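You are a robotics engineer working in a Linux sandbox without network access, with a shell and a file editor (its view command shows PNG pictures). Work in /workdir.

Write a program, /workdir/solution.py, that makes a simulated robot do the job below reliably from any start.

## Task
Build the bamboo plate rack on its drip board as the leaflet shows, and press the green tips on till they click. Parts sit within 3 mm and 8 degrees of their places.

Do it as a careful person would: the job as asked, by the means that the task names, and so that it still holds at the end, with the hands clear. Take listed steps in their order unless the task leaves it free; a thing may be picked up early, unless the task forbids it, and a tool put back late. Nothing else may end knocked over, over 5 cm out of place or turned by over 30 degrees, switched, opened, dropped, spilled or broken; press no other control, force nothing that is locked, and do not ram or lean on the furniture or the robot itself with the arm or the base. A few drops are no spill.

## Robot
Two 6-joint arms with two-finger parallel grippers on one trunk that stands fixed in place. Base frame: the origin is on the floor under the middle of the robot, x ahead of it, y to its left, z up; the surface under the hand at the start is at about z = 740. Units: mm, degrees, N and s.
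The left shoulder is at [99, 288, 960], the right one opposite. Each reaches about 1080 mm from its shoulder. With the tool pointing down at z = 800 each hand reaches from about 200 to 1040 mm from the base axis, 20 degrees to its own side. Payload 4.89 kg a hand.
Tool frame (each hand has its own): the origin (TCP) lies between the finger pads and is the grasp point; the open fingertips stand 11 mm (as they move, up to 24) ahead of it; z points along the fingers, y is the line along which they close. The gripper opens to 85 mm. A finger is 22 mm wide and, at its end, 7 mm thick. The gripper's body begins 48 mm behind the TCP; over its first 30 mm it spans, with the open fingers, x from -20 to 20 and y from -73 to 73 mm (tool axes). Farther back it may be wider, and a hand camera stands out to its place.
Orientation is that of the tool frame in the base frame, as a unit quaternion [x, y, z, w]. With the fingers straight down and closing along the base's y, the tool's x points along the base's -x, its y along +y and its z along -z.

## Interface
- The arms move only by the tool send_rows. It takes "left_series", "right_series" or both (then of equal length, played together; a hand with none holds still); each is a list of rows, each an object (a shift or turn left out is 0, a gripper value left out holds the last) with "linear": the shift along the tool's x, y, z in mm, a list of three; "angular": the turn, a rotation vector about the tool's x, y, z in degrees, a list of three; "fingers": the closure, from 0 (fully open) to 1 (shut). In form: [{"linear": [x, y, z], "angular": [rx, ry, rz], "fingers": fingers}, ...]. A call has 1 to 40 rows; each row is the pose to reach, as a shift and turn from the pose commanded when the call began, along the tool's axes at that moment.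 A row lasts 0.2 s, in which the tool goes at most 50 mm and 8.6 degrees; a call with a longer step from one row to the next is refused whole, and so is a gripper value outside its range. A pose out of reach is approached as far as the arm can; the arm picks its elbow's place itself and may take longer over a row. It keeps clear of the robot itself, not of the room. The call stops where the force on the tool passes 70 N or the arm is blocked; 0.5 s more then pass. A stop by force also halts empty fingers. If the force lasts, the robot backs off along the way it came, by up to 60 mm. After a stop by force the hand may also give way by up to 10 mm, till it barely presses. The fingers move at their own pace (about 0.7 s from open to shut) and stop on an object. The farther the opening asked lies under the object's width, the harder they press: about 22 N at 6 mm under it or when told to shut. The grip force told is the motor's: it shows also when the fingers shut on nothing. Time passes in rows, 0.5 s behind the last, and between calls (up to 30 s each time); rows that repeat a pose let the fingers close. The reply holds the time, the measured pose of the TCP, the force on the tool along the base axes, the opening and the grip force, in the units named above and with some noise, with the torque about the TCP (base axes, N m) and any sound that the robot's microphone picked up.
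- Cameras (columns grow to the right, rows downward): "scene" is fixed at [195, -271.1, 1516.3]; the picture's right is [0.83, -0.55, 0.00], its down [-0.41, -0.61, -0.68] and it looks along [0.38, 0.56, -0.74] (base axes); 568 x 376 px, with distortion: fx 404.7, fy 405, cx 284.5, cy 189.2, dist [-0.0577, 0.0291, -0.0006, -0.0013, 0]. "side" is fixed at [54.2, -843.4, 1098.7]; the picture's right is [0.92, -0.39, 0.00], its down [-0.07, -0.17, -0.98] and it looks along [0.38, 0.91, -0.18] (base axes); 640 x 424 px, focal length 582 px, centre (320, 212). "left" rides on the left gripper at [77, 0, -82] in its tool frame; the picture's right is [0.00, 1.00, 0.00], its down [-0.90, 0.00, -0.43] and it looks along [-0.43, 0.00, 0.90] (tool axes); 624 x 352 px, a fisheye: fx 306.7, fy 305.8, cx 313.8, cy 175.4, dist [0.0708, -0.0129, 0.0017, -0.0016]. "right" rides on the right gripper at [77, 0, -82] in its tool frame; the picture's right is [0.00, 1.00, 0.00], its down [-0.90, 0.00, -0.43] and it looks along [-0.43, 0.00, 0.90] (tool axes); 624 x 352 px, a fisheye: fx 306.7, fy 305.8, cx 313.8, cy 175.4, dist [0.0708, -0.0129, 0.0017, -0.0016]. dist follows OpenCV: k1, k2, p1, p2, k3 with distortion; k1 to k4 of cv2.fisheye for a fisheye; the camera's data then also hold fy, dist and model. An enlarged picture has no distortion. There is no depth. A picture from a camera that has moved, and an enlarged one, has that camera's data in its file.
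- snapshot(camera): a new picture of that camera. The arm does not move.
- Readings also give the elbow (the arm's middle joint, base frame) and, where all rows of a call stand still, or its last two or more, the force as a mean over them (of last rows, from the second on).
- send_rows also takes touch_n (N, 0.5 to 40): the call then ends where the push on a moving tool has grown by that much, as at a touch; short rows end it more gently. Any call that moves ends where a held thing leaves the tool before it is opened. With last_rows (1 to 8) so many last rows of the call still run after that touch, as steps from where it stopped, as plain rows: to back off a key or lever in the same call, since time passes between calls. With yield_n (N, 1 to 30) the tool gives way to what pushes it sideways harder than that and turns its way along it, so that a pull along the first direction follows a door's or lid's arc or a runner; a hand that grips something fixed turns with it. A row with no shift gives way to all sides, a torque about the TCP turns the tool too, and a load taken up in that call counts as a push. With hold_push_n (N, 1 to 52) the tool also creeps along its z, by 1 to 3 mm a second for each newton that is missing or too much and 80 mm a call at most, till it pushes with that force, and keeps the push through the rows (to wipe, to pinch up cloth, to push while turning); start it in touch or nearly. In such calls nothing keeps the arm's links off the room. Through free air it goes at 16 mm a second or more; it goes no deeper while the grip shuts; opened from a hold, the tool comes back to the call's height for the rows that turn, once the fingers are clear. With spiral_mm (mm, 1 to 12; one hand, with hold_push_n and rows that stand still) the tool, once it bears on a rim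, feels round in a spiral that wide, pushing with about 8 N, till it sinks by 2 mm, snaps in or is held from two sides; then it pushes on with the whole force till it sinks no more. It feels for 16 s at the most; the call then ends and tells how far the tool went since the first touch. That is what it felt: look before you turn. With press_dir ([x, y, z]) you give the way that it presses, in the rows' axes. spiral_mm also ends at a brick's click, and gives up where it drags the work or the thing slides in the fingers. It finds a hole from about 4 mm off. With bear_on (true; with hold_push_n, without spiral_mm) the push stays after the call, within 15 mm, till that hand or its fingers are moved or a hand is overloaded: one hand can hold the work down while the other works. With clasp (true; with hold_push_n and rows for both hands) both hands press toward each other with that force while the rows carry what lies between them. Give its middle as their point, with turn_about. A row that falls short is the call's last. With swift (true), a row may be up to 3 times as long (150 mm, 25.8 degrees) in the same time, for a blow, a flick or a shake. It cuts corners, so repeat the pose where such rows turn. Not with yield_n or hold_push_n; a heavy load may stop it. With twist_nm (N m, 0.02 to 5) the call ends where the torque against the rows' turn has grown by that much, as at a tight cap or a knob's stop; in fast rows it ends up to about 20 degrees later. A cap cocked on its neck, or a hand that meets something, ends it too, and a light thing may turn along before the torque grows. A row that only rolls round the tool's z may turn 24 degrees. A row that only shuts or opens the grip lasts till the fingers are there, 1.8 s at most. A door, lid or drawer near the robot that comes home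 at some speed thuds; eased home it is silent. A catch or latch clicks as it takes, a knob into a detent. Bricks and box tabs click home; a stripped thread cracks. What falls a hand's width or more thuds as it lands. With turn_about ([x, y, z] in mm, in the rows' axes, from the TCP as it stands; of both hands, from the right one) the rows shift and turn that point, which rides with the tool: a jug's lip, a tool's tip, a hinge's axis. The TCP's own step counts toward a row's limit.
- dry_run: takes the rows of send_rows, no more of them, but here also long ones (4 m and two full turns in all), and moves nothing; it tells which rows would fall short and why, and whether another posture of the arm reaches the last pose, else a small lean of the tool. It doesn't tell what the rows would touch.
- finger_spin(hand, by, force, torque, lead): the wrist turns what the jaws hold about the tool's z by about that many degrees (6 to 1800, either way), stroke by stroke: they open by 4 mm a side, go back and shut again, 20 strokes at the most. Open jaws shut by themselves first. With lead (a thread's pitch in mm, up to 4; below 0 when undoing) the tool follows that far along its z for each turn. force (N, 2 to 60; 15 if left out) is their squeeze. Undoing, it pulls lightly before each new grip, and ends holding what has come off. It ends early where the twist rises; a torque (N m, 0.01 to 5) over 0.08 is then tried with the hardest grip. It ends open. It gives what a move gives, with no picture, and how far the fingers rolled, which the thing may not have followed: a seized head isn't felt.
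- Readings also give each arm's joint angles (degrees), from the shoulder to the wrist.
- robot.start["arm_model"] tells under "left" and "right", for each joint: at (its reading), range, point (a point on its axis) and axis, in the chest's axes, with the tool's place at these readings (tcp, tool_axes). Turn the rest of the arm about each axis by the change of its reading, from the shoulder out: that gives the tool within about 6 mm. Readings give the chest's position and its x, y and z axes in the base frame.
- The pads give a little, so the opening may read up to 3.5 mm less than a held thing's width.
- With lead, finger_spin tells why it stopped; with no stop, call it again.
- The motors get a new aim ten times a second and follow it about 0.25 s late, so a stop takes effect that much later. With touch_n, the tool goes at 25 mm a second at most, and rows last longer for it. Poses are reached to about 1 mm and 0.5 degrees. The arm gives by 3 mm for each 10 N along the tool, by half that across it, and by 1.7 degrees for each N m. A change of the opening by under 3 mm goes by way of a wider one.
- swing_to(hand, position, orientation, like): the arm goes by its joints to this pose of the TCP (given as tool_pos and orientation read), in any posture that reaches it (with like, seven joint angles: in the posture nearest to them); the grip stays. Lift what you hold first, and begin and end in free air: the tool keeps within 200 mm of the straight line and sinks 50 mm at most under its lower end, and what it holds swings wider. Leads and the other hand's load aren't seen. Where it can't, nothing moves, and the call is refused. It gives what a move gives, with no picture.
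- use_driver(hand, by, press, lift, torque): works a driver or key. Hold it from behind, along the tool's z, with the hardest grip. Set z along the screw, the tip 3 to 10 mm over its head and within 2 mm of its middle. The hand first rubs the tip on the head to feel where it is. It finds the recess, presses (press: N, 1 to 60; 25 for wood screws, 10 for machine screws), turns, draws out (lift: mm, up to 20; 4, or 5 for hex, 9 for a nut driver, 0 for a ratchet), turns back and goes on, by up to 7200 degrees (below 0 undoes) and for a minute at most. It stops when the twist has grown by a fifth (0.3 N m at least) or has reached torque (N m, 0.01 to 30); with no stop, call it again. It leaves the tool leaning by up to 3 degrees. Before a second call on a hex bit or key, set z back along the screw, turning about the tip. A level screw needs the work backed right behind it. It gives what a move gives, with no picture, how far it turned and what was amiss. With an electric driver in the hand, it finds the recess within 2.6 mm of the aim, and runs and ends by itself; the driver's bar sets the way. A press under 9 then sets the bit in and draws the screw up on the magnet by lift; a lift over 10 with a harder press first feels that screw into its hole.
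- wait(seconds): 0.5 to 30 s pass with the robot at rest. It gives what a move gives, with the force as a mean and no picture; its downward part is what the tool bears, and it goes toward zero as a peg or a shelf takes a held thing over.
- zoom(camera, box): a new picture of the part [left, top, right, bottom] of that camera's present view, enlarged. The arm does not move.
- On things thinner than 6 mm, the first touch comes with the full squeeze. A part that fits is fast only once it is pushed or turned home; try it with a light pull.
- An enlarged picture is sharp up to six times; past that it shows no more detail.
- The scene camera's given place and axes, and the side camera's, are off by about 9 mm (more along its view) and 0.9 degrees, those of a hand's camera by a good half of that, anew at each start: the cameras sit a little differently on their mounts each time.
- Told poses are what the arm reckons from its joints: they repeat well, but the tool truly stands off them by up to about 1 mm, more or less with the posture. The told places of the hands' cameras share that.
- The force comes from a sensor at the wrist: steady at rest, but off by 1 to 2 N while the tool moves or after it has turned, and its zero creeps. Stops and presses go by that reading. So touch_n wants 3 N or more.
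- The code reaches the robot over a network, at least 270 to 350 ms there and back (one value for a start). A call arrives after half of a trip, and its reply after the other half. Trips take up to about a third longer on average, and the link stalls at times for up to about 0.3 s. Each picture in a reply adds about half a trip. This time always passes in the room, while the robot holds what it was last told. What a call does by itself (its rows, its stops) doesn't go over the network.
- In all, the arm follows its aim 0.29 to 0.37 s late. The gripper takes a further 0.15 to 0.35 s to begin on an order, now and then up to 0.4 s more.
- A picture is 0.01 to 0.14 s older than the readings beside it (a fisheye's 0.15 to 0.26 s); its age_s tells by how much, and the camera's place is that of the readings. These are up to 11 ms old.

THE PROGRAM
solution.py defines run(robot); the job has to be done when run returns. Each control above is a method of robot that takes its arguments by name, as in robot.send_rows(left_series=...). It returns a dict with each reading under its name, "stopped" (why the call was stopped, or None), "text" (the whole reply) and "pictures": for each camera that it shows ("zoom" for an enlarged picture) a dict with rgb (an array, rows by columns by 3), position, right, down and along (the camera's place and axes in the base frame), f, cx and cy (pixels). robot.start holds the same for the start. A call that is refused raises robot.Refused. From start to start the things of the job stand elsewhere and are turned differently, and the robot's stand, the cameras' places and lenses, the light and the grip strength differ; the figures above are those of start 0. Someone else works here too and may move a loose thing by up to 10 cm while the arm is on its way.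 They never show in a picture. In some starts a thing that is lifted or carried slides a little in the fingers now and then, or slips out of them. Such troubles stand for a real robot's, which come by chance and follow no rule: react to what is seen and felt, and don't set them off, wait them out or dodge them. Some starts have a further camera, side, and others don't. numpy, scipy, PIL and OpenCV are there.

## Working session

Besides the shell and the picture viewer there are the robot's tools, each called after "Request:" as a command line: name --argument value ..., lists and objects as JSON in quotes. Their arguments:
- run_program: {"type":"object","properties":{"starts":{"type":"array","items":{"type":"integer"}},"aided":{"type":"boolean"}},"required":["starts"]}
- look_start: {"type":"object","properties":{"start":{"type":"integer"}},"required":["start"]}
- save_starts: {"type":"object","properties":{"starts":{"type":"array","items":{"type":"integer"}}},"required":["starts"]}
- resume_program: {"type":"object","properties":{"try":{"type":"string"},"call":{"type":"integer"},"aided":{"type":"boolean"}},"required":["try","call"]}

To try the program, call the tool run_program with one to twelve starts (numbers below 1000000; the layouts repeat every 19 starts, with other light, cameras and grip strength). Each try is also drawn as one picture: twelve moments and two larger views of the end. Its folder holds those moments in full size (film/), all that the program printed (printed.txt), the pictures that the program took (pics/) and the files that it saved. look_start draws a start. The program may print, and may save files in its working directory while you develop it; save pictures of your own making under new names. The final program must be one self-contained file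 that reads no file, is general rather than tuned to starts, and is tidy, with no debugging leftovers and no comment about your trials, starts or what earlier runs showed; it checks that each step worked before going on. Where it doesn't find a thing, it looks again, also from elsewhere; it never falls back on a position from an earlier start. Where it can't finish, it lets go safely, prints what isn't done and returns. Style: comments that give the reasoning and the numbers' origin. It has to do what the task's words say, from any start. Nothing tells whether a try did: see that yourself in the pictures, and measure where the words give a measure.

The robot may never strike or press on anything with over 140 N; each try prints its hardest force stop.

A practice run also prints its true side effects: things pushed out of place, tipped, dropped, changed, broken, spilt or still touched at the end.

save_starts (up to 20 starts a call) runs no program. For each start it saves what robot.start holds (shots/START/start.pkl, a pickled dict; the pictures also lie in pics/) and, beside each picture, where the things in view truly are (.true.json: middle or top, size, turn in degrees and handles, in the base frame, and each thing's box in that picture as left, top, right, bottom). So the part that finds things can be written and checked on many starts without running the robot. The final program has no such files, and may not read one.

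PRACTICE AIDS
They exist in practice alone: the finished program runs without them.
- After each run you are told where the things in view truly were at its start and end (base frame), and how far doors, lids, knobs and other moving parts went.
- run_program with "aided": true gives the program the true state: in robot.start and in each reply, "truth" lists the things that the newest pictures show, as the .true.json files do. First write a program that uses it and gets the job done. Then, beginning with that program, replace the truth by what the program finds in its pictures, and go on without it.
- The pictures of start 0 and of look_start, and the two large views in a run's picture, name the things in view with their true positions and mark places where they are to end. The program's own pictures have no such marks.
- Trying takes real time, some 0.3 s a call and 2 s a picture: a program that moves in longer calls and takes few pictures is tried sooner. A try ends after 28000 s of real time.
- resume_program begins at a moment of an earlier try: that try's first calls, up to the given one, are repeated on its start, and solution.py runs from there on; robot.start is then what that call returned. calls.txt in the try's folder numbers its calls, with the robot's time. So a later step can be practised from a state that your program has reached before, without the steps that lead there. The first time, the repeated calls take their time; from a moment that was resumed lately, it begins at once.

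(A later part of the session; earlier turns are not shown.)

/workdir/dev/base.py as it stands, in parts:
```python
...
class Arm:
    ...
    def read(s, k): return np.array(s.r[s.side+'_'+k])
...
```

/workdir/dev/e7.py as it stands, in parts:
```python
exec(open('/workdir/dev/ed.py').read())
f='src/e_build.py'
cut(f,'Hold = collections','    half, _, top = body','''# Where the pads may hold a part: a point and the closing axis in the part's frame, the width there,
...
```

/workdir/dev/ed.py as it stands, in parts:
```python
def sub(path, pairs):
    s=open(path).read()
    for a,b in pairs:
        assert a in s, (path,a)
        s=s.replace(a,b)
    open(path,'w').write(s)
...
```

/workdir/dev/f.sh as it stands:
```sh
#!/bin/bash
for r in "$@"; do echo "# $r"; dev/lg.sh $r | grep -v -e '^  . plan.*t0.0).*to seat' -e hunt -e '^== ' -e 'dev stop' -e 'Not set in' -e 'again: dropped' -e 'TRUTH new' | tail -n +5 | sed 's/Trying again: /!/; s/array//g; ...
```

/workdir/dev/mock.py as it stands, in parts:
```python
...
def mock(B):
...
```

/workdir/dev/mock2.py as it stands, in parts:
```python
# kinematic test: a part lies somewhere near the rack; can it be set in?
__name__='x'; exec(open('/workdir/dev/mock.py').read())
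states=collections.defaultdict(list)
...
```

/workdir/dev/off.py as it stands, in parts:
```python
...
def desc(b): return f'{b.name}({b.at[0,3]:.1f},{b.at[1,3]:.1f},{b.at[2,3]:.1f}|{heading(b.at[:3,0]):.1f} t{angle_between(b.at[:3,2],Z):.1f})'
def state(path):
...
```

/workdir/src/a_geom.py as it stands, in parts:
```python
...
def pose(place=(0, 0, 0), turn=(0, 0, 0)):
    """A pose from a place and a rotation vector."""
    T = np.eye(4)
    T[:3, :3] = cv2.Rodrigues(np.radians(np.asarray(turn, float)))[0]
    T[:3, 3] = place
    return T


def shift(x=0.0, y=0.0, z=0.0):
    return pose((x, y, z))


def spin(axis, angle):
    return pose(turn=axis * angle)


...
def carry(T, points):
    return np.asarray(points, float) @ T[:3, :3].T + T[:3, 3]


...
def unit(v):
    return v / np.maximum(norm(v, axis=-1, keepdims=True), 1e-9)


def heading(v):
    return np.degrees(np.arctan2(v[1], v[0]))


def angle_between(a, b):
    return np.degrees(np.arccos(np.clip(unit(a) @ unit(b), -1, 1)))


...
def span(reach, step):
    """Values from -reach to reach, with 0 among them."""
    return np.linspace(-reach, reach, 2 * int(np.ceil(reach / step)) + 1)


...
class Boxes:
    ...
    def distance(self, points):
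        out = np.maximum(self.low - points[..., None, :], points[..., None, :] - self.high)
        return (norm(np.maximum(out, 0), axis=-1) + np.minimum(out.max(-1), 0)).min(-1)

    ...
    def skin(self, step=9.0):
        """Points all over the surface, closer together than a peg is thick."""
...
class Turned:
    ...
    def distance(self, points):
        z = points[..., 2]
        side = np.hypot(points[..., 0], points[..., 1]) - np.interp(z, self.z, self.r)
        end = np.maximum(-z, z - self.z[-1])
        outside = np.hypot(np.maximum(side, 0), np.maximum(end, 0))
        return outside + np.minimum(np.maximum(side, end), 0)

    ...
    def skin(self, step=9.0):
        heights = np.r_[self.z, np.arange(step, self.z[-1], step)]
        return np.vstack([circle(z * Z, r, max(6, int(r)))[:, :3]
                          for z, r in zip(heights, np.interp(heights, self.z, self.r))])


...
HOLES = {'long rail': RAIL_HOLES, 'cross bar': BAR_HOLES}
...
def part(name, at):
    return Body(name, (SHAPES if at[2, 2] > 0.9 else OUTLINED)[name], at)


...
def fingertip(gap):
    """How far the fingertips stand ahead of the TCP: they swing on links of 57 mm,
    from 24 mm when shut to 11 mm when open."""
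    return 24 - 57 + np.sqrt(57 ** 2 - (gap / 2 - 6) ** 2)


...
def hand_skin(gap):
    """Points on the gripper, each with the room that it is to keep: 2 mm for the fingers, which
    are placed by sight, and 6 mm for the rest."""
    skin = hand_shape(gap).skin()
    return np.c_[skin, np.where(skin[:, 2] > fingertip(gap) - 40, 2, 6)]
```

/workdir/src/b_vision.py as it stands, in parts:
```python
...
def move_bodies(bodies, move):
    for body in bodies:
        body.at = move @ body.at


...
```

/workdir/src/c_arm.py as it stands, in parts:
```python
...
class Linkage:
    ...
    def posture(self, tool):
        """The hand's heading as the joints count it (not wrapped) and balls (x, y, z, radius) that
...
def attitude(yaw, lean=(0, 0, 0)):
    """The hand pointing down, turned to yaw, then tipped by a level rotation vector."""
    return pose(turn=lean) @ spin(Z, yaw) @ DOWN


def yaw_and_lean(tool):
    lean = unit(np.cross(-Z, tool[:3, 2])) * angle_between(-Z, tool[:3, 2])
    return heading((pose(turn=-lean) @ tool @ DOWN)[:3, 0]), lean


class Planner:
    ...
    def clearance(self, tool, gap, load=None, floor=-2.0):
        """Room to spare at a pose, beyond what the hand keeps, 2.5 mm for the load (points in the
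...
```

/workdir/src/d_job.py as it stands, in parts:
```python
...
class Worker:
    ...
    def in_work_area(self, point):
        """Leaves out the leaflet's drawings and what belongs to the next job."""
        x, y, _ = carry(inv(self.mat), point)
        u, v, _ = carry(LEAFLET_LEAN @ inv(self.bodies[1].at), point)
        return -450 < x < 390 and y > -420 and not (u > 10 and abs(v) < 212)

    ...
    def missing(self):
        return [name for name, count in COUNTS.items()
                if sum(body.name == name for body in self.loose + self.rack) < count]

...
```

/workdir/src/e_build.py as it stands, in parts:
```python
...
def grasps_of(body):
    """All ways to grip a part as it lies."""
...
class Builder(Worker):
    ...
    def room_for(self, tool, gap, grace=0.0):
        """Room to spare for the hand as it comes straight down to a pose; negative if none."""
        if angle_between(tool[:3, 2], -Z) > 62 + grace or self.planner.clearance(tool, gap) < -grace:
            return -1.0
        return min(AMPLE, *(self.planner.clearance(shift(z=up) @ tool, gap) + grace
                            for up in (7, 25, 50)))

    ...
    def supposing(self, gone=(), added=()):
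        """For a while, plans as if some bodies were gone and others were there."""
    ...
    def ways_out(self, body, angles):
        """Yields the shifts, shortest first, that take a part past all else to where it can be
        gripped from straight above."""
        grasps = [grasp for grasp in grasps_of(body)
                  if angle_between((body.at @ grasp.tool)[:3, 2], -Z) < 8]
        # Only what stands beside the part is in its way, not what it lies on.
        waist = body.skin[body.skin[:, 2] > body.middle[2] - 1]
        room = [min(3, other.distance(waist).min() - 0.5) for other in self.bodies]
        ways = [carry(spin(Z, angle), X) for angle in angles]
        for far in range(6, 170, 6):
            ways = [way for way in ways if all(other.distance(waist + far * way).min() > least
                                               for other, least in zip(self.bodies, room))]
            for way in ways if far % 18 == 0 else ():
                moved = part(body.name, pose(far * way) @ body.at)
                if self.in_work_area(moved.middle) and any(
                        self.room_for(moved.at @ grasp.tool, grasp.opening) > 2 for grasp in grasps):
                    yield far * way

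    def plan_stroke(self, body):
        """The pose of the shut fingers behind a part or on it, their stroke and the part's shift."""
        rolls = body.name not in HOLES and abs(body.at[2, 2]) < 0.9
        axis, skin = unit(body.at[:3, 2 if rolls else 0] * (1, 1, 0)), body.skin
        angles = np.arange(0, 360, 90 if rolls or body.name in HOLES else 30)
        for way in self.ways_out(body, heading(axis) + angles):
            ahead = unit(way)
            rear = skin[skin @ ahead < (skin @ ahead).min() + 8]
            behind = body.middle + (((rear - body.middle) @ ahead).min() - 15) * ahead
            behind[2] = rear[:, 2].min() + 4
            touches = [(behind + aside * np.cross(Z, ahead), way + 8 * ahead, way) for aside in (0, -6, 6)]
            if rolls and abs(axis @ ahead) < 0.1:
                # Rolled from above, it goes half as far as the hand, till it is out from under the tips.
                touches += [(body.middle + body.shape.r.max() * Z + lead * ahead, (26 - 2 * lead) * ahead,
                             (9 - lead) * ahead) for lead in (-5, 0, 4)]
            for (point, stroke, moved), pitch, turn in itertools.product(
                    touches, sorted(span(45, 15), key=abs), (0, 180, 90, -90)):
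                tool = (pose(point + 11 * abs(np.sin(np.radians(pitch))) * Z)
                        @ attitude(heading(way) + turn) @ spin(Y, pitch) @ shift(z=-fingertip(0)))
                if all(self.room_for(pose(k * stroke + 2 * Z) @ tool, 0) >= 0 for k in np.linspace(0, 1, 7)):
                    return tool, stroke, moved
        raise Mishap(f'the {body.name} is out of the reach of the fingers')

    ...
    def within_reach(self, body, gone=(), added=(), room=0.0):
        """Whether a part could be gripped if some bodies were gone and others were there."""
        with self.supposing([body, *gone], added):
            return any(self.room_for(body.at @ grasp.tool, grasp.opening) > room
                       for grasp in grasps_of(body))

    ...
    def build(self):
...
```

View /tmp/c.png

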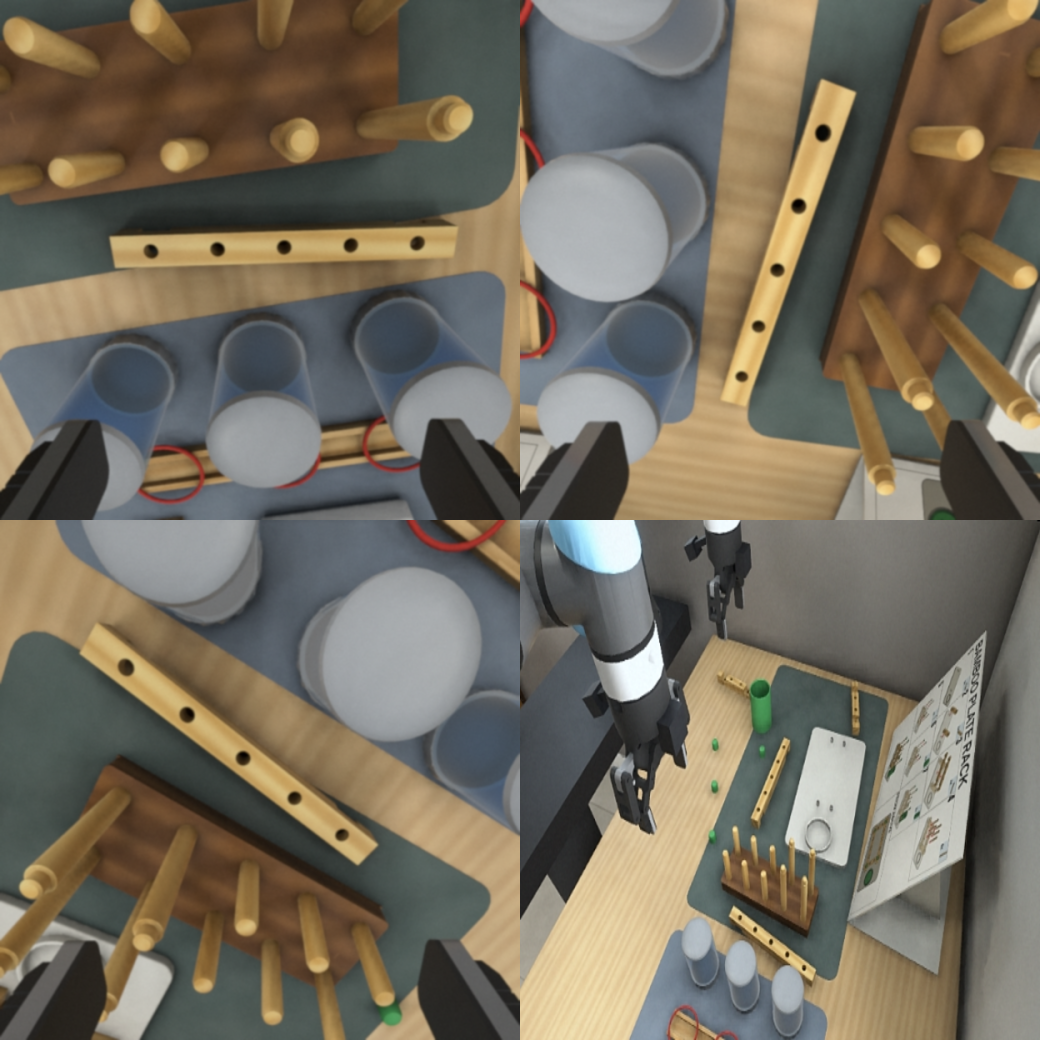

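```bash
cd /workdir && grep -A12 "plan NONE" runs/017_start134/log.txt | cut -c1-260 | head -30; cat > dev/t30.py <<'EOF'
import sys; a5=sys.argv; exec(open('dev/off.py').read())
for st,at in (('runs/017_start134/dbg/state_03_97.st',None),('runs/021_start172/dbg/state_03_202.st',pose((710.9,-65.9,740.9),171.8*Z))):
    B=state(st)
    if at is None: b=[x for x in B.loose if x.name=='long rail'][0]; B.bodies.remove(b)
    else: b=part('long rail',at)
    print(B.mat[:3,3], heading(B.mat[:3,0]), desc(B.stock[0]), [desc(x) for x in B.loose if x not in B.stock])
    ways=list(B.ways_out(b, heading(b.at[:3,0])+np.arange(0,360,90))); print(ways)
    try: r=B.plan_stroke(b); print(yaw_and_lean(r[0]),r[0][:3,3],r[1:])
    except Mishap as e: print(e)
    way=ways[0]; ahead=unit(way); skin=b.skin
    rear = skin[skin @ ahead < (skin @ ahead).min() + 8]
    behind = b.middle + (((rear - b.middle) @ ahead).min() - 15) * ahead
    behind[2] = rear[:, 2].min() + 4
    for up in (0,8):
      for pitch,turn in itertools.product((0,15,-15,30,-30),(0,180,90,-90)):
        tool = (pose(behind + (up+11 * abs(np.sin(np.radians(pitch)))) * Z) @ attitude(heading(way) + turn) @ spin(Y, pitch) @ shift(z=-fingertip(0)))
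        out=[]
        for k in np.linspace(0,1,7):
            t=pose(k*(way+8*ahead)+2*Z)@tool; P=carry(t,hand_skin(0)[:,:3]); po=B.planner.linkage.posture(t)
            out.append((round(B.planner.clearance(t,0,None,-99)),*[o.name[:4] for o in B.bodies if (d:=(o.distance(P)-hand_skin(0)[:,3]).min())<0],*([] if po else ['arm'])))
        print(up,pitch,turn,min(out))
EOF
OMP_NUM_THREADS=1 python3 dev/t30.py
```

```text
  . plan NONE long rail(710.9,-68.3,739.9|171.7 t0.0)
  . c100 t212.4 n12 {'touch_n': 4} p [666.8, -60.9, 785.7] y-98.28 F [0.3, 0.0, 0.6] gap 0.0 stopped in row 11 (left hand): TOUCH
  . TRUTH new long rail [610.0, -55.0, 751.0] 172.0 0
  . c102 t221.5 n35 {'touch_n': 15} p [542.9, -42.9, 785.8] y-98.28 F [1.6, 0.5, 2.5] gap 0.0 
Trying again: the long rail had to be drawn into the open first
  . fit v108 long rail(578.7,-45.1,739.9|171.7 t0.0) x1 agree 0.40 moved [-1.56  0.87  0.  ] [0.   0.   0.02]
  . fit v108 long rail(699.1,274.5,750.7|-87.6 t0.0) x1 agree 0.00 moved [0. 0. 0.] [0. 0. 0.]
  . fit v111 long rail(608.6,-42.9,752.9|171.2 t105.1) x1 agree 0.30 moved [-0.39  0.77 -0.36] [-4.47  0.27 -0.47]
  . fit v111 long rail(607.4,-69.2,762.9|171.6 t115.3) x1 agree 0.33 moved [-0.18  0.33 -0.55] [ 0.25 -0.41 -0.35]
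  . fit v111 long rail(609.6,-54.7,761.7|171.6 t178.8) x1 agree 0.52 moved [-0.38  0.07 -0.22] [-0.16  0.14 -0.13]
  . fit v111 long rail(609.7,-54.5,739.8|171.6 t0.5) x1 agree 0.93 moved [-0.22  0.17  0.01] [ 1.02 -0.51 -0.04]
  . examine long rail(609.8,-55.4,737.9|171.6 t0.0) long rail(609.7,-54.5,739.8|171.6 t0.5)
  . plan long rail(609.7,-54.5,739.8|171.6 t0.5) w18 cost 61 yaw -8 lean [ -2. -20.] at [94.7  0.  28.8] to long rail(569.6,150.9,739.9|140.0 t0.0)
[674.8  230.67 739.86] -0.1347919234145339 block(674.6,13.0,739.9|-2.3 t0.0) ['tip(509.3,54.1,739.9|-0.0 t0.0)', 'spoon pot(517.1,340.9,739.9|0.0 t0.0)', 'tip(421.4,239.1,739.9|-0.0 t0.0)', 'tip(551.2,265.9,739.9|0.0 t0.0)', 'long rail(710.9,-68.3,739.9|171.7 t0.0)', 'tip(466.2,149.4,739.9|-0.0 t0.0)']
[array([-106.86,   15.67,    0.  ]), array([-124.67,   18.28,    0.  ]), array([-142.48,   20.89,    0.  ]), array([-160.29,   23.5 ,    0.  ])]
the long rail is out of the reach of the fingers
0 0 0 (-26, 'room')
0 0 180 (-26, 'room')
0 0 90 (-11, 'tall', 'tall')
0 0 -90 (-9, 'tall')
0 15 0 (-31, 'room')
0 15 180 (-31, 'room', 'tall', 'arm')
0 15 90 (-14, 'room', 'arm')
0 15 -90 (-12, 'tall', 'tall')
0 -15 0 (-31, 'room', 'tall', 'arm')
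0 -15 180 (-31, 'room')
0 -15 90 (-11, 'tall', 'tall', 'tall')
0 -15 -90 (-25, 'room')
0 30 0 (-31, 'room', 'tall')
0 30 180 (-31, 'room', 'tall', 'arm')
0 30 90 (-34, 'room')
0 30 -90 (-12, 'shor', 'tall', 'tall', 'tall', 'tall')
0 -30 0 (-31, 'room', 'tall', 'arm')
0 -30 180 (-31, 'room', 'tall')
0 -30 90 (-12, 'shor', 'tall', 'tall', 'tall', 'tall')
0 -30 -90 (-39, 'room')
8 0 0 (-18, 'room')
8 0 180 (-18, 'room')
8 0 90 (-11, 'tall', 'tall')
8 0 -90 (-9, 'tall')
8 15 0 (-23, 'room')
8 15 180 (-23, 'room', 'tall')
8 15 90 (-12, 'room')
8 15 -90 (-12, 'tall', 'tall')
8 -15 0 (-23, 'room', 'tall')
8 -15 180 (-23, 'room')
8 -15 90 (-9, 'tall', 'tall', 'tall')
8 -15 -90 (-17, 'room')
8 30 0 (-29, 'room', 'tall')
8 30 180 (-31, 'room', 'tall', 'arm')
8 30 90 (-27, 'room', 'arm')
8 30 -90 (-12, 'shor', 'tall', 'tall', 'tall')
8 -30 0 (-31, 'room', 'tall', 'arm')
8 -30 180 (-29, 'room', 'tall')
8 -30 90 (-12, 'shor', 'tall', 'tall', 'tall')
8 -30 -90 (-35, 'room')
[674.54 231.09 740.11] -0.04576957759104189 block(675.1,13.3,740.1|-2.2 t0.0) ['tip(509.4,54.5,740.1|-0.0 t0.0)', 'spoon pot(517.3,341.9,740.1|-0.0 t0.0)', 'tip(551.2,266.4,740.1|0.0 t0.0)', 'tip(421.3,239.4,740.1|0.0 t0.0)', 'tip(466.2,149.7,740.1|-0.0 t0.0)']
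[array([-106.9,   15.4,    0. ]), array([-124.71,   17.97,    0.  ]), array([-142.53,   20.54,    0.  ]), array([-160.34,   23.11,    0.  ])]
the long rail is out of the reach of the fingers
0 0 0 (-26, 'room')
0 0 180 (-26, 'room')
0 0 90 (-10, 'tall', 'tall')
0 0 -90 (-11, 'tall', 'tall')
0 15 0 (-30, 'room')
0 15 180 (-30, 'room', 'tall')
0 15 90 (-12, 'room', 'arm')
0 15 -90 (-11, 'shor', 'tall', 'tall')
0 -15 0 (-30, 'room', 'tall')
0 -15 180 (-30, 'room')
0 -15 90 (-11, 'shor', 'tall', 'tall', 'tall', 'tall')
0 -15 -90 (-24, 'room')
0 30 0 (-29, 'room', 'tall')
0 30 180 (-30, 'room', 'arm')
0 30 90 (-33, 'room')
0 30 -90 (-11, 'shor', 'tall', 'tall', 'tall', 'tall')
0 -30 0 (-30, 'room', 'arm')
0 -30 180 (-29, 'room', 'tall')
0 -30 90 (-11, 'shor', 'tall', 'tall', 'tall', 'tall')
0 -30 -90 (-38, 'room')
8 0 0 (-18, 'room')
8 0 180 (-18, 'room')
8 0 90 (-10, 'tall', 'tall')
8 0 -90 (-11, 'tall', 'tall')
8 15 0 (-22, 'room')
8 15 180 (-22, 'room', 'tall')
8 15 90 (-11, 'room')
8 15 -90 (-11, 'tall', 'tall')
8 -15 0 (-22, 'room', 'tall')
8 -15 180 (-22, 'room')
8 -15 90 (-10, 'tall', 'tall', 'tall')
8 -15 -90 (-16, 'room')
8 30 0 (-28, 'room', 'tall')
8 30 180 (-29, 'room', 'tall', 'arm')
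8 30 90 (-25, 'room')
8 30 -90 (-11, 'shor', 'tall', 'tall', 'tall', 'tall')
8 -30 0 (-29, 'room', 'tall', 'arm')
8 -30 180 (-28, 'room', 'tall')
8 -30 90 (-11, 'shor', 'tall', 'tall', 'tall', 'tall')
8 -30 -90 (-34, 'room')
```

```bash
cd /workdir && for r in runs/020_* runs/019_* runs/017_*; do grep -B6 "drawn into the open" $r/log.txt | grep -E "plan NONE|touch_n|TRUTH" | cut -c1-150 | sed "s|^|${r:5:3}${r:14} |" | head -12; done | head -70; grep -n "def drag" -A42 dev/src_v2/e_build.py | head -70
```

```text
020176   . c237 t505.5 n12 {'touch_n': 4} p [710.3, 313.7, 790.5] y81.49 F [-0.1, -0.7, 0.4] gap 0.0 hardest press of base, trunk or arm so far: 74 N | stops
020176   . c239 t511.0 n17 {'touch_n': 15} p [701.5, 260.6, 789.2] y81.49 F [-0.4, 0.1, 0.0] gap 0.0 hardest press of base, trunk or arm so far: 74 N | stops
020176   . plan NONE short peg(707.7,299.2,753.2|119.2 t71.1)
020176   . c268 t579.4 n12 {'touch_n': 4} p [708.7, 307.9, 788.9] y81.19 F [-0.3, 0.2, 1.3] gap 0.0 hardest press of base, trunk or arm so far: 74 N | stops 
020176   . plan NONE short peg(707.4,299.1,753.1|-97.7 t71.1)
020176   . c286 t624.6 n12 {'touch_n': 4} p [709.4, 307.7, 789.0] y81.18 F [0.4, 0.0, 0.4] gap 0.0 hardest press of base, trunk or arm so far: 74 N | stops s
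020178   . plan NONE short peg(825.7,293.0,746.2|-17.5 t90.0)
020178   . c205 t466.9 n12 {'touch_n': 4} p [843.3, 347.7, 775.8] y72.59 F [0.0, 0.2, 0.8] gap 0.0 stopped in row 12 (left hand): TOUCH
020178   . c207 t470.6 n8 {'touch_n': 15} p [848.6, 365.0, 775.6] y72.59 F [0.2, -0.6, 2.0] gap 0.0 
020178   . plan NONE short peg(825.9,293.1,746.4|164.6 t90.1)
020178   . c225 t515.9 n12 {'touch_n': 4} p [842.6, 347.8, 775.8] y73.01 F [0.0, 0.1, 0.8] gap 0.0 stopped in row 12 (left hand): TOUCH
020178   . c227 t519.6 n8 {'touch_n': 15} p [847.6, 364.8, 775.6] y73.01 F [-0.3, -0.6, 1.9] gap 0.0 
020178   . plan NONE short peg(825.9,293.6,746.7|163.0 t89.9)
020178   . c245 t564.6 n12 {'touch_n': 4} p [842.9, 348.8, 775.7] y73.17 F [0.5, 0.4, 0.8] gap 0.0 stopped in row 12 (left hand): TOUCH
020178   . c247 t568.4 n8 {'touch_n': 15} p [848.3, 366.7, 775.6] y73.17 F [0.0, -0.5, 1.7] gap 0.0 
020178   . plan NONE short peg(825.9,293.8,746.3|-180.0 t90.1)
020178   . c265 t613.1 n12 {'touch_n': 4} p [843.5, 348.3, 775.6] y72.75 F [0.1, 0.2, 1.0] gap 0.0 stopped in row 12 (left hand): TOUCH
020178   . c267 t616.9 n8 {'touch_n': 15} p [847.9, 365.9, 775.7] y72.75 F [-0.3, -0.6, 2.5] gap 0.0 
017134   . plan NONE long rail(710.9,-68.3,739.9|171.7 t0.0)
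017134   . c100 t212.4 n12 {'touch_n': 4} p [666.8, -60.9, 785.7] y-98.28 F [0.3, 0.0, 0.6] gap 0.0 stopped in row 11 (left hand): TOUCH
017134   . TRUTH new long rail [610.0, -55.0, 751.0] 172.0 0
017134   . c102 t221.5 n35 {'touch_n': 15} p [542.9, -42.9, 785.8] y-98.28 F [1.6, 0.5, 2.5] gap 0.0 
```

```bash
cd /workdir && cat dev/mock.py; echo -----; cat dev/mock3.py; echo ----; cat dev/ed.py
```

```text
# kinematic dry run of the planning on random layouts
exec(open('/workdir/dev/off.py').read())
import io
class Outline:
    def __init__(s,*a): s.usable=True
def layout(seed):
    r=np.random.default_rng(seed)
    B=state('runs/017_start136/dbg/state_00_52.st' if False else sorted(glob.glob('runs/017_start136/dbg/state_00_*.st'))[0])
    mat=pose((r.choice([623,675,722]),r.choice([229,280,330]),740))
    room=B.bodies[0]; room.at=mat; B.mat=mat; B.table=740.
    leaf=Body('leaflet',LEAFLET,mat@shift(r.uniform(168,200),r.choice([0,0,-98,41,-55]))@LEAFLET_LEAN)
    while True:
        B.rack=board_set(mat@pose((r.uniform(30,75),r.uniform(-25,36),0),(r.choice([-90,-90,-90,90])+r.normal()*5)*Z))
        B.stock=block_set(mat@pose((r.uniform(0,75),r.uniform(-250,-170),0),(r.normal()*8+r.choice([0,0,180]))*Z))
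        if B.rack[0].distance(B.stock[0].skin).min()>15 and leaf.distance(np.vstack([b.skin for b in B.stock])).min()>10: break
    B.loose=B.stock[1:]; B.bodies[:]=[room,leaf]+B.rack+B.stock
    for name in ['long rail']*2+['cross bar']*2+['spoon pot']+['tip']*4:
        while True:
            lo,hi={'tip':((-280,-325),(185,240)),'spoon pot':((-280,-60),(100,297)),'cross bar':((-260,50),(250,300)),'long rail':((-260,-300),(150,200))}[name]
            b=part(name,mat@pose((*r.uniform(lo,hi),0),r.uniform(-180,180)*Z))
            s=carry(inv(mat),b.skin)
            if all(o.distance(b.skin).min()>18 for o in B.bodies[1:]) and s[:,1].max()<322 and s[:,1].min()>-335 and B.in_work_area(b.middle): break
        B.loose.append(b); B.bodies.append(b)
    return B
def mock(B):
    A=B.arm; A.reply=dict(A.reply); A.time=0
    def setp(T): A.aim=T; A.reply['left_tool_pos']=T[:3,3]; A.reply['left_orientation']=Rotation.from_matrix(T[:3,:3]).as_quat()
    setp(pose((600,230,1050))@DOWN)
    def play(poses,gap=None,gap_from=0,**o):
        prev=A.aim
        for p in poses:
            d=inv(prev)@p; assert norm(d[:3,3])<50 and norm(turn_of(d))<8.6,(norm(d[:3,3]),norm(turn_of(d))); prev=p
        setp(poses[-1]); A.time+=.2*len(poses)
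        if gap is not None: A.reply['left_finger_gap']=gap if gap else A.want
    A.play=play; A.wait=lambda:None; A.want=0
    pick=B.pick
    def pk(body,grasp): A.want=grasp.width; pick(body,grasp); A.want=0
    B.pick=pk
    B.zoom=lambda box:None; B.confirm=lambda v,b:True; B.measure_held=lambda v:None; B.track_rack=lambda v,n:1; B.refit=lambda v,b:1
    def fh(seat,home,w): B.go(shift(z=seat.depth+11)@home); setp(home)
    B.feel_home=fh
    def fl():
        while B.lost: b=B.lost.pop(); B.loose.insert(0,b); B.bodies.append(b)
    B.find_lost=fl
    def draw(body):
        with B.supposing(gone=[body]): tool,stroke,way=B.plan_stroke(body)
        B.go(shift(z=15)@tool,0); setp(pose(stroke+15*Z)@tool); body.at=pose(way)@body.at; B.lose(body,'drawn '+body.name)
    B.push_out=draw
    pd=B.put_down
    def put(place): print('put down',B.held.name); pd(place); b=(B.lost or B.loose)[0]; b.at=b.at if b.name not in TENON else pose((*b.middle[:2],B.table),heading(b.at[:3,2])*Z)@resting_poses(b.name)[0][0]
    B.put_down=put
    return B
if __name__=='__main__':
  for seed in (range(int(sys.argv[1]),int(sys.argv[2])) if len(sys.argv)==3 else map(int,sys.argv[1].split(','))):
    B=mock(layout(seed)); t=time.time(); out=io.StringIO()
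    with contextlib.redirect_stdout(out):
        try: B.build(); res='ok'
        except (GiveUp,Mishap) as e: res='FAIL '+str(e)+' '+' '.join(f"{b.name}{carry(inv(B.mat),b.middle)[:2].round()}|{heading(b.at[:3,0]):.0f}" for b in B.loose if b.name in str(e))+f' mat{B.mat[:2,3]} board{carry(inv(B.mat),B.rack[0].middle)[:2].round()}|{heading(B.rack[0].at[:3,0]):.0f}'
    print(seed,res,f'{time.time()-t:.0f}s',dict(collections.Counter(l.replace('Trying again: ','') for l in out.getvalue().splitlines())) or '',flush=True)
-----
# kinematic test: a beam fell on its way, any way up
__name__='x'; import sys; av=sys.argv; sys.argv=av[:1]; exec(open('/workdir/dev/mock2.py').read())
def seat_b(B,n):
    _,ring,*pins=B.rack[:6]
    if n<2: pair=pins[2*n:2*n+2]; return Seat('cross bar', pair, lambda: pair[0].at @ shift(y=17) @ spin(Z, 90), 9)
    bars=B.rack[6:8]
    def loc(side):
        a,b=(carry(bar.at,(side*42,0,0)) for bar in bars); return pose((a+b)/2,heading(b-a)*Z)
    side=sorted((-1,1),key=lambda s:-loc(s)[0,3])[n-2]
    return Seat('long rail',bars,lambda:loc(side),20)
def case3(seed):
    r=np.random.default_rng(seed); n=int(r.integers(0,4)); f=states[n][r.integers(len(states[n]))]
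    B=state(f); seat=seat_b(B,n); old=[b for b in B.loose if b.name==seat.name]; B.forget(old[0])
    for b in old[1:]: B.loose.remove(b)
    R=resting_poses(seat.name); rest=(R[0]+R[2])[r.integers(4)]
    while True:
        u=r.random(); xy=u*seat.locate()[:2,3]+(1-u)*old[0].at[:2,3]+r.normal(size=2)*35
        z=B.table+(10.8 if B.rack[0].distance(np.array([[*xy,B.table+5]]))[0]<0 else 0)
        b=part(seat.name,pose((*xy,z),r.uniform(0,360)*Z)@rest); s=carry(b.at,b.shape.skin(3)); s=s[s[:,2]>z+3]
        if min(o.distance(s).min() for o in B.bodies)>.5 and B.in_work_area(b.middle): break
    B.loose.insert(0,b); B.bodies.append(b)
    return B,seat,b
for seed in (range(int(av[1]),int(av[2])) if len(av)==3 else map(int,av[1].split(',')) if len(av)==2 else ()):
    B,seat,b=case3(seed); mock(B); t=time.time(); out=io.StringIO(); d=desc(b); n=[0]; b0=part(b.name,b.at.copy())
    rec=B.recover
    def rc(m):
        rec(m)
        if 'reach' in str(m): raise GiveUp('x')
    B.recover=rc
    with contextlib.redirect_stdout(out):
        try: B.install(seat); res='ok'
        except (GiveUp,Mishap) as e: res='FAIL'; cv2.imwrite(f'/tmp/fail_{seed}.png',top(B,b0,f'{seed} {d}'))
    print(seed,res,d,f'{time.time()-t:.0f}s',dict(collections.Counter(l.replace('Trying again: ','') for l in out.getvalue().splitlines())) or '',flush=True)
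----
def sub(path, pairs):
    s=open(path).read()
    for a,b in pairs:
        assert a in s, (path,a)
        s=s.replace(a,b)
    open(path,'w').write(s)
def cut(path,a,b,new):
    s=open(path).read(); i=s.index(a); j=s.index(b,i) if b else len(s)
    open(path,'w').write(s[:i]+new+s[j:])
```

```bash
cd /workdir && cp -r src dev/src_v4 && python3 - <<'EOF'
exec(open('dev/ed.py').read())
sub('src/e_build.py',[("""            touches = [(behind + aside * np.cross(Z, ahead), way + 8 * ahead, way) for aside in (0, -6, 6)]
""","""            # A beam is high and flat enough to be pushed with just a corner of the fingers.
            ups, asides = ((0, 8), (0, -6, 6, -11, 11)) if body.name in HOLES else ((0,), (0, -6, 6))
            touches = [(behind + aside * np.cross(Z, ahead) + up * Z, way + 8 * ahead, way)
                       for aside in asides for up in ups]
"""),("""touches, sorted(span(45, 15), key=abs), (0, 180, 90, -90)):""","""touches, (0, -5, 5, -15, 15, -30, 30, -45, 45), (0, 180, 90, -90)):""")])
EOF
cat > dev/mock5.py <<'EOF'
# kinematic test on the real layouts, jittered
__name__='x'; import sys; av=sys.argv; sys.argv=av[:1]; exec(open('/workdir/dev/mock.py').read())
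real={}
for f in sorted(glob.glob('/workdir/runs/0*/dbg/state_00_*.st')):
    try: B=state(f)
    except Exception: continue
    if not B.missing(): real[int(f.split('start')[1].split('/')[0])%19]=f
def case5(k,seed,mm):
    r=np.random.default_rng(seed*19+k); B=state(real[k])
    j=lambda b:pose(b.middle*(1,1,0))@pose((*r.normal(size=2)*mm,0),r.normal()*mm/2*Z)@pose(-b.middle*(1,1,0))
    for g in [B.rack,B.stock,[B.bodies[1]]]+[[b] for b in B.loose if b not in B.stock]: move_bodies(g,j(g[0]))
    B.mat=B.bodies[0].at=B.mat@pose((*r.normal(size=2)*mm,0),r.normal()*.2*Z)
    return B
if len(av)>1:
  for k in (range(19) if av[1]=='all' else map(int,av[1].split(','))):
    if k not in real: print(k,'no state'); continue
    for seed in range(int(av[2]),int(av[3])):
        B=mock(case5(k,seed,float(av[4]))); t=time.time(); out=io.StringIO()
        with contextlib.redirect_stdout(out):
            try: B.build(); res='ok'
            except (GiveUp,Mishap) as e: res='FAIL '+str(e)
        print(k,seed,res,f'{time.time()-t:.0f}s',dict(collections.Counter(l.replace('Trying again: ','') for l in out.getvalue().splitlines())) or '',flush=True)
EOF
export OMP_NUM_THREADS=1; (timeout 550 python3 dev/mock5.py 1 0 8 2 > /tmp/m1.txt &  timeout 550 python3 dev/mock5.py all 0 1 2 > /tmp/m2.txt; wait); cat /tmp/m1.txt /tmp/m2.txt
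```

```text
1 0 FAIL a long rail could not be set in 345s {'the long rail is out of the reach of the fingers': 14}
0 0 ok 18s 
1 0 FAIL a long rail could not be set in 351s {'the long rail is out of the reach of the fingers': 14}
2 0 ok 20s 
3 0 ok 23s {'put down tip': 1}
4 0 ok 21s {'put down cross bar': 1}
5 0 ok 31s {'put down cross bar': 1}
6 0 ok 19s 
7 0 ok 22s 
8 0 ok 20s {'put down cross bar': 1}
9 0 ok 22s 
```

```bash
cd /workdir && cat > dev/t30.py <<'EOF'
import sys; sys.argv=sys.argv[:1]; exec(open('dev/mock5.py').read())
for seed,mm in ((0,0),(0,2),(1,2)):
    B=case5(1,seed,mm); b=min([x for x in B.loose if x.name=='long rail'],key=lambda x:x.at[1,3]); B.bodies.remove(b)
    print(B.mat[:3,3], desc(B.stock[0]), desc(b))
    t=time.time(); ways=list(B.ways_out(b, heading(b.at[:3,0])+np.arange(0,360,90))); print(ways, time.time()-t)
    ax=b.at[:3,0]; G=grasps_of(b); print(len(G))
    for far in (18,36,54,72,90,108,-18,-36,-54):
        t=time.time(); at=pose(far*ax)@b.at; ok=[(round(r,1),round(g.cost),g.tool[0,3].round(),yaw_and_lean(at@g.tool)[1].round()) for g in G if (r:=B.room_for(at@g.tool,g.opening))>0]
        print(far,len(ok),sorted(ok,key=lambda o:-o[0])[:3],round(time.time()-t,1))
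EOF
OMP_NUM_THREADS=1 python3 dev/t30.py | sed 's/np.float64//g'
```

```text
[674.8  230.67 739.86] block(674.6,13.0,739.9|-2.3 t0.0) long rail(710.9,-68.3,739.9|171.7 t0.0)
[array([-106.86,   15.67,    0.  ]), array([-124.67,   18.28,    0.  ]), array([-142.48,   20.89,    0.  ]), array([-160.29,   23.5 ,    0.  ])] 1.6101505756378174
1680
18 0 [] 1.8
36 3 [((0.9), 154, (110.0), array([ -3., -60.,   0.])), ((0.4), 94, (107.0), array([ -7., -45.,   0.])), ((0.4), 100, (107.0), array([ -7., -45.,   0.]))] 1.9
54 13 [((5.4), 166, (107.0), array([  9., -48.,   0.])), ((5.4), 172, (107.0), array([  9., -48.,   0.])), ((5.3), 156, (107.0), array([  1., -46.,   0.]))] 2.0
72 49 [(8.0, 94, (107.0), array([ -7., -45.,   0.])), (8.0, 100, (107.0), array([ -7., -45.,   0.])), (8.0, 146, (97.0), array([  9., -48.,   0.]))] 2.4
90 99 [(8.0, 55, (91.0), array([ -1., -10.,   0.])), (8.0, 58, (95.0), array([ -3., -20.,   0.])), (8.0, 61, (95.0), array([ -4., -30.,   0.]))] 3.0
108 158 [(8.0, 52, (88.0), array([ 0., -0.,  0.])), (8.0, 52, (88.0), array([ 0., -0.,  0.])), (8.0, 55, (91.0), array([ -1., -10.,   0.]))] 3.6
-18 0 [] 1.7
-36 2 [((0.4), 132, (-88.0), array([-20.,   3.,   0.])), ((0.4), 132, (-88.0), array([-20.,   3.,   0.]))] 1.7
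-54 5 [(8.0, 125, (-92.0), array([-11.,  -9.,   0.])), (8.0, 126, (-92.0), array([-11.,  -9.,   0.])), (8.0, 132, (-88.0), array([-20.,   3.,   0.]))] 1.7
[673.77 227.38 739.86] block(672.0,14.8,739.9|-1.8 t0.0) long rail(715.1,-70.5,739.9|171.3 t0.0)
[array([-106.75,   16.37,    0.  ]), array([-124.54,   19.1 ,    0.  ]), array([-142.34,   21.83,    0.  ]), array([-160.13,   24.56,    0.  ])] 1.5880398750305176
1680
18 0 [] 1.9
36 0 [] 1.9
54 14 [((2.6), 156, (107.0), array([  1., -46.,   0.])), ((2.6), 162, (107.0), array([  1., -46.,   0.])), ((2.4), 140, (103.0), array([ -3., -60.,   0.]))] 2.2
72 35 [(8.0, 146, (97.0), array([  9., -48.,   0.])), (8.0, 166, (107.0), array([  9., -48.,   0.])), (8.0, 148, (100.0), array([  6., -54.,   0.]))] 2.4
90 98 [(8.0, 58, (95.0), array([ -3., -20.,   0.])), (8.0, 61, (95.0), array([ -5., -30.,   0.])), (8.0, 63, (96.0), array([ -6., -38.,   0.]))] 3.0
108 139 [(8.0, 52, (88.0), array([ 0., -0.,  0.])), (8.0, 52, (88.0), array([ 0., -0.,  0.])), (8.0, 55, (91.0), array([ -2., -10.,   0.]))] 3.5
-18 0 [] 1.8
-36 4 [((5.4), 132, (-88.0), array([-20.,   3.,   0.])), ((5.4), 132, (-88.0), array([-20.,   3.,   0.])), ((2.4), 135, (-92.0), array([-21.,  -7.,   0.]))] 1.8
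-54 10 [(8.0, 125, (-92.0), array([-11.,  -8.,   0.])), (8.0, 126, (-92.0), array([-11.,  -8.,   0.])), (8.0, 135, (-92.0), array([-21.,  -7.,   0.]))] 1.7
[675.67 229.23 739.86] block(675.2,13.8,739.9|-2.8 t0.0) long rail(710.4,-68.4,739.9|171.8 t0.0)
[array([-106.9 ,   15.35,    0.  ]), array([-124.72,   17.91,    0.  ]), array([-142.54,   20.47,    0.  ]), array([-160.36,   23.03,    0.  ])] 1.6685371398925781
1680
18 0 [] 1.9
36 3 [((1.7), 94, (107.0), array([ -6., -45.,   0.])), ((1.7), 100, (107.0), array([ -6., -45.,   0.])), ((1.5), 154, (110.0), array([ -3., -60.,   0.]))] 2.2
54 15 [((6.4), 156, (107.0), array([  1., -46.,   0.])), ((6.4), 162, (107.0), array([  1., -46.,   0.])), ((6.3), 154, (110.0), array([ -3., -60.,   0.]))] 2.3
72 55 [(8.0, 86, (107.0), array([ -6., -45.,   0.])), (8.0, 92, (107.0), array([ -6., -45.,   0.])), (8.0, 94, (107.0), array([ -6., -45.,   0.]))] 2.8
90 103 [(8.0, 55, (91.0), array([ -1., -10.,   0.])), (8.0, 58, (95.0), array([ -3., -20.,   0.])), (8.0, 61, (95.0), array([ -4., -30.,   0.]))] 3.6
108 162 [(8.0, 52, (88.0), array([ 0., -0.,  0.])), (8.0, 52, (88.0), array([ 0., -0.,  0.])), (8.0, 55, (91.0), array([ -1., -10.,   0.]))] 4.0
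-18 0 [] 2.2
-36 2 [((0.2), 132, (-88.0), array([-20.,   3.,   0.])), ((0.2), 132, (-88.0), array([-20.,   3.,   0.]))] 2.5
-54 5 [(8.0, 125, (-92.0), array([-11.,  -9.,   0.])), (8.0, 126, (-92.0), array([-11.,  -9.,   0.])), (8.0, 132, (-88.0), array([-20.,   3.,   0.]))] 2.5
```

```bash
cd /workdir && cat > dev/t30.py <<'EOF'
import sys; sys.argv=sys.argv[:1]; exec(open('dev/mock5.py').read())
B=case5(1,0,0)
for b in [x for x in B.loose if x.name=='tip'][:2]:
    with B.supposing([b]):
        R=sorted(((round(B.room_for(b.at@g.tool,g.opening),2),round(angle_between(g.tool[:3,2],-Z)),g.opening) for g in grasps_of(b)),reverse=True); print(len(R),sorted(set(R),reverse=True)[:24])
EOF
OMP_NUM_THREADS=1 python3 dev/t30.py | sed 's/np.float64//g'
```

```text
1536 [(8.0, 60, 31), (8.0, 60, 23), (8.0, 52, 31), (8.0, 52, 23), (8.0, 45, 31), (8.0, 45, 23), (8.0, 38, 31), (8.0, 38, 23), (8.0, 30, 31), (8.0, 30, 23), (8.0, 20, 31), (8.0, 20, 23), (8.0, 10, 31), (8.0, 10, 23), (8.0, 0, 31), (8.0, 0, 23), ((7.77), 10, 23), ((7.43), 10, 23), ((7.36), 20, 31), ((7.05), 52, 31), ((6.95), 10, 31), ((6.88), 45, 23), ((6.8), 20, 31), ((6.8), 20, 23)]
1536 [(8.0, 60, 31), (8.0, 60, 23), (8.0, 52, 31), (8.0, 52, 23), (8.0, 45, 31), (8.0, 45, 23), (8.0, 38, 31), (8.0, 38, 23), (8.0, 30, 31), (8.0, 30, 23), (8.0, 20, 31), (8.0, 20, 23), (8.0, 10, 31), (8.0, 10, 23), (8.0, 0, 31), (8.0, 0, 23), ((7.37), 38, 31), ((7.2), 30, 31), ((7.2), 30, 23), ((6.74), 10, 31), ((6.74), 10, 23), ((6.73), 60, 31), ((6.73), 60, 23), ((6.51), 30, 31)]
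```

```bash
cd /workdir && python3 - <<'EOF'
exec(open('dev/ed.py').read())
sub('src/e_build.py',[('''        """Yields the shifts, shortest first, that take a part past all else to where it can be
        gripped from straight above."""
        grasps = [grasp for grasp in grasps_of(body)
                  if angle_between((body.at @ grasp.tool)[:3, 2], -Z) < 8]
''','''        """Yields the shifts, shortest first, that take a part past all else to where it can be
        gripped with room to spare."""
'''),("""                if self.in_work_area(moved.middle) and any(
                        self.room_for(moved.at @ grasp.tool, grasp.opening) > 2 for grasp in grasps):
""","""                if self.in_work_area(moved.middle) and self.within_reach(moved, room=6):
""")])
EOF
cat dev/mock2.py | head -60
export OMP_NUM_THREADS=1; (timeout 550 python3 dev/mock5.py 1 0 5 2 > /tmp/m1.txt &  timeout 550 python3 dev/mock5.py 1 5 10 2 > /tmp/m2.txt; wait); cat /tmp/m1.txt /tmp/m2.txt
```

```text
# kinematic test: a part lies somewhere near the rack; can it be set in?
__name__='x'; exec(open('/workdir/dev/mock.py').read())
states=collections.defaultdict(list)
for f in sorted(glob.glob('runs/01[79]*/dbg/state_*.st')): states[int(os.path.basename(f)[6:8])].append(f)
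def seat_for(B,n):
    g=lambda nm:[b for b in B.rack if b.name==nm]
    if n<10: r=g('long rail')[(n-4)//3]; x=38*((n-4)%3-1); return Seat('short peg',[r],lambda:r.at@shift(x,0,8),14)
    if n<14: r=g('long rail')[(n-10)//2]; x=76*((n-10)%2*2-1); return Seat('tall peg',[r],lambda:r.at@shift(x,0,2),20)
    if n<18: p=g('tall peg')[n-14]; return Seat('tip',[p],lambda:pose(carry(p.at,120*Z)),8)
    return Seat('spoon pot',[B.rack[1]],lambda:B.rack[1].at,9)
def case(seed):
    r=np.random.default_rng(seed); n=int(r.integers(4,19)); f=states[n][r.integers(len(states[n]))]
    B=state(f); seat=seat_for(B,n); [B.forget(x) for x in [b for b in B.loose if b.name==seat.name][:1]]
    for b in [b for b in B.loose if b.name==seat.name]: B.loose.remove(b)
    rest=[p for g in resting_poses(seat.name)[:1 if seat.name in TENON else 3] for p in g]
    def gap(b): return min(o.distance(carry(b.at,b.shape.skin(3))[carry(b.at,b.shape.skin(3))[:,2]>b.skin[:,2].min()+3]).min() for o in B.bodies)
    while True:
        xy=seat.locate()[:2,3]+r.normal(size=2)*70
        z=B.table+(10.8 if B.rack[0].distance(np.array([[*xy,B.table+5]]))[0]<0 else 0)
        if z>B.table and r.random()<.3 and seat.name in TENON: z+=22
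        b=part(seat.name,pose((*xy,z),r.uniform(0,360)*Z)@rest[0 if seat.name in TENON else r.choice([0,1,2,1,3])])
        if z>B.table+30 and sum(o.distance(b.skin).min()<3 for o in B.rack if o.name in HOLES)<2: continue
        if gap(b)>.5 and B.in_work_area(b.middle): break
    if abs(b.at[2,2])<.5 and r.random()<.6:
        d=np.cross(Z,b.at[:3,2])*r.choice([-1,1])
        for k in range(40):
            c=part(b.name,pose(d)@b.at)
            if gap(c)<.3 or (z>B.table and B.rack[0].distance(np.array([[*c.middle[:2],B.table+5]]))[0]>0): break
            b=c
    B.loose.insert(0,b); B.bodies.append(b)
    return B,seat,b
def top(B,b,title=''):
    im=np.full((300,330,3),255,np.uint8); c=B.rack[0].middle
    def px(p): return np.c_[165-(p[:,1]-c[1])*.7,150-(p[:,0]-c[0])*.7].astype(np.int32)
    w=px(carry(B.mat,[(0,325,0)]))[0,0]; cv2.line(im,(int(w),0),(int(w),400),(0,0,0),2)
    for o in B.bodies[1:]+[b]: cv2.polylines(im,[cv2.convexHull(px(o.skin))],True,(0,0,255) if o is b else (255,0,0) if o.name=='tall peg' else (90,90,90),1)
    cv2.putText(im,title,(5,290),0,.5,(0,0,255)); return im
for seed in (range(int(sys.argv[1]),int(sys.argv[2])) if len(sys.argv)==3 else map(int,sys.argv[1].split(',')) if len(sys.argv)==2 else ()):
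    B,seat,b=case(seed); mock(B); t=time.time(); out=io.StringIO(); d=desc(b); n=[0]
    rec=B.recover
    def rc(m):
        rec(m); n[0]+='reach' in str(m)
        if n[0]: raise GiveUp('x')
    B.recover=rc
    with contextlib.redirect_stdout(out):
        try: B.install(seat); res='ok'
        except (GiveUp,Mishap) as e: res='FAIL'; cv2.imwrite(f'/tmp/fail_{seed}.png',top(B,b,f'{seed} {d}'))
    print(seed,res,d,f'{time.time()-t:.0f}s',dict(collections.Counter(l.replace('Trying again: ','') for l in out.getvalue().splitlines())) or '',flush=True)
1 0 ok 85s {'drawn long rail': 1, 'put down long rail': 1}
1 1 ok 87s {'drawn long rail': 1, 'put down long rail': 1}
1 2 ok 63s {'drawn long rail': 1, 'put down long rail': 1}
1 3 ok 60s {'drawn long rail': 1, 'put down long rail': 1}
1 4 ok 60s {'drawn long rail': 1, 'put down long rail': 1}
1 5 ok 76s {'drawn long rail': 1, 'put down long rail': 1}
1 6 ok 66s {'drawn long rail': 1, 'put down long rail': 1}
1 7 ok 67s {'drawn long rail': 1, 'put down long rail': 1}
1 8 ok 72s {'drawn long rail': 1, 'put down long rail': 1}
1 9 ok 64s {'drawn long rail': 1, 'put down long rail': 1}
```

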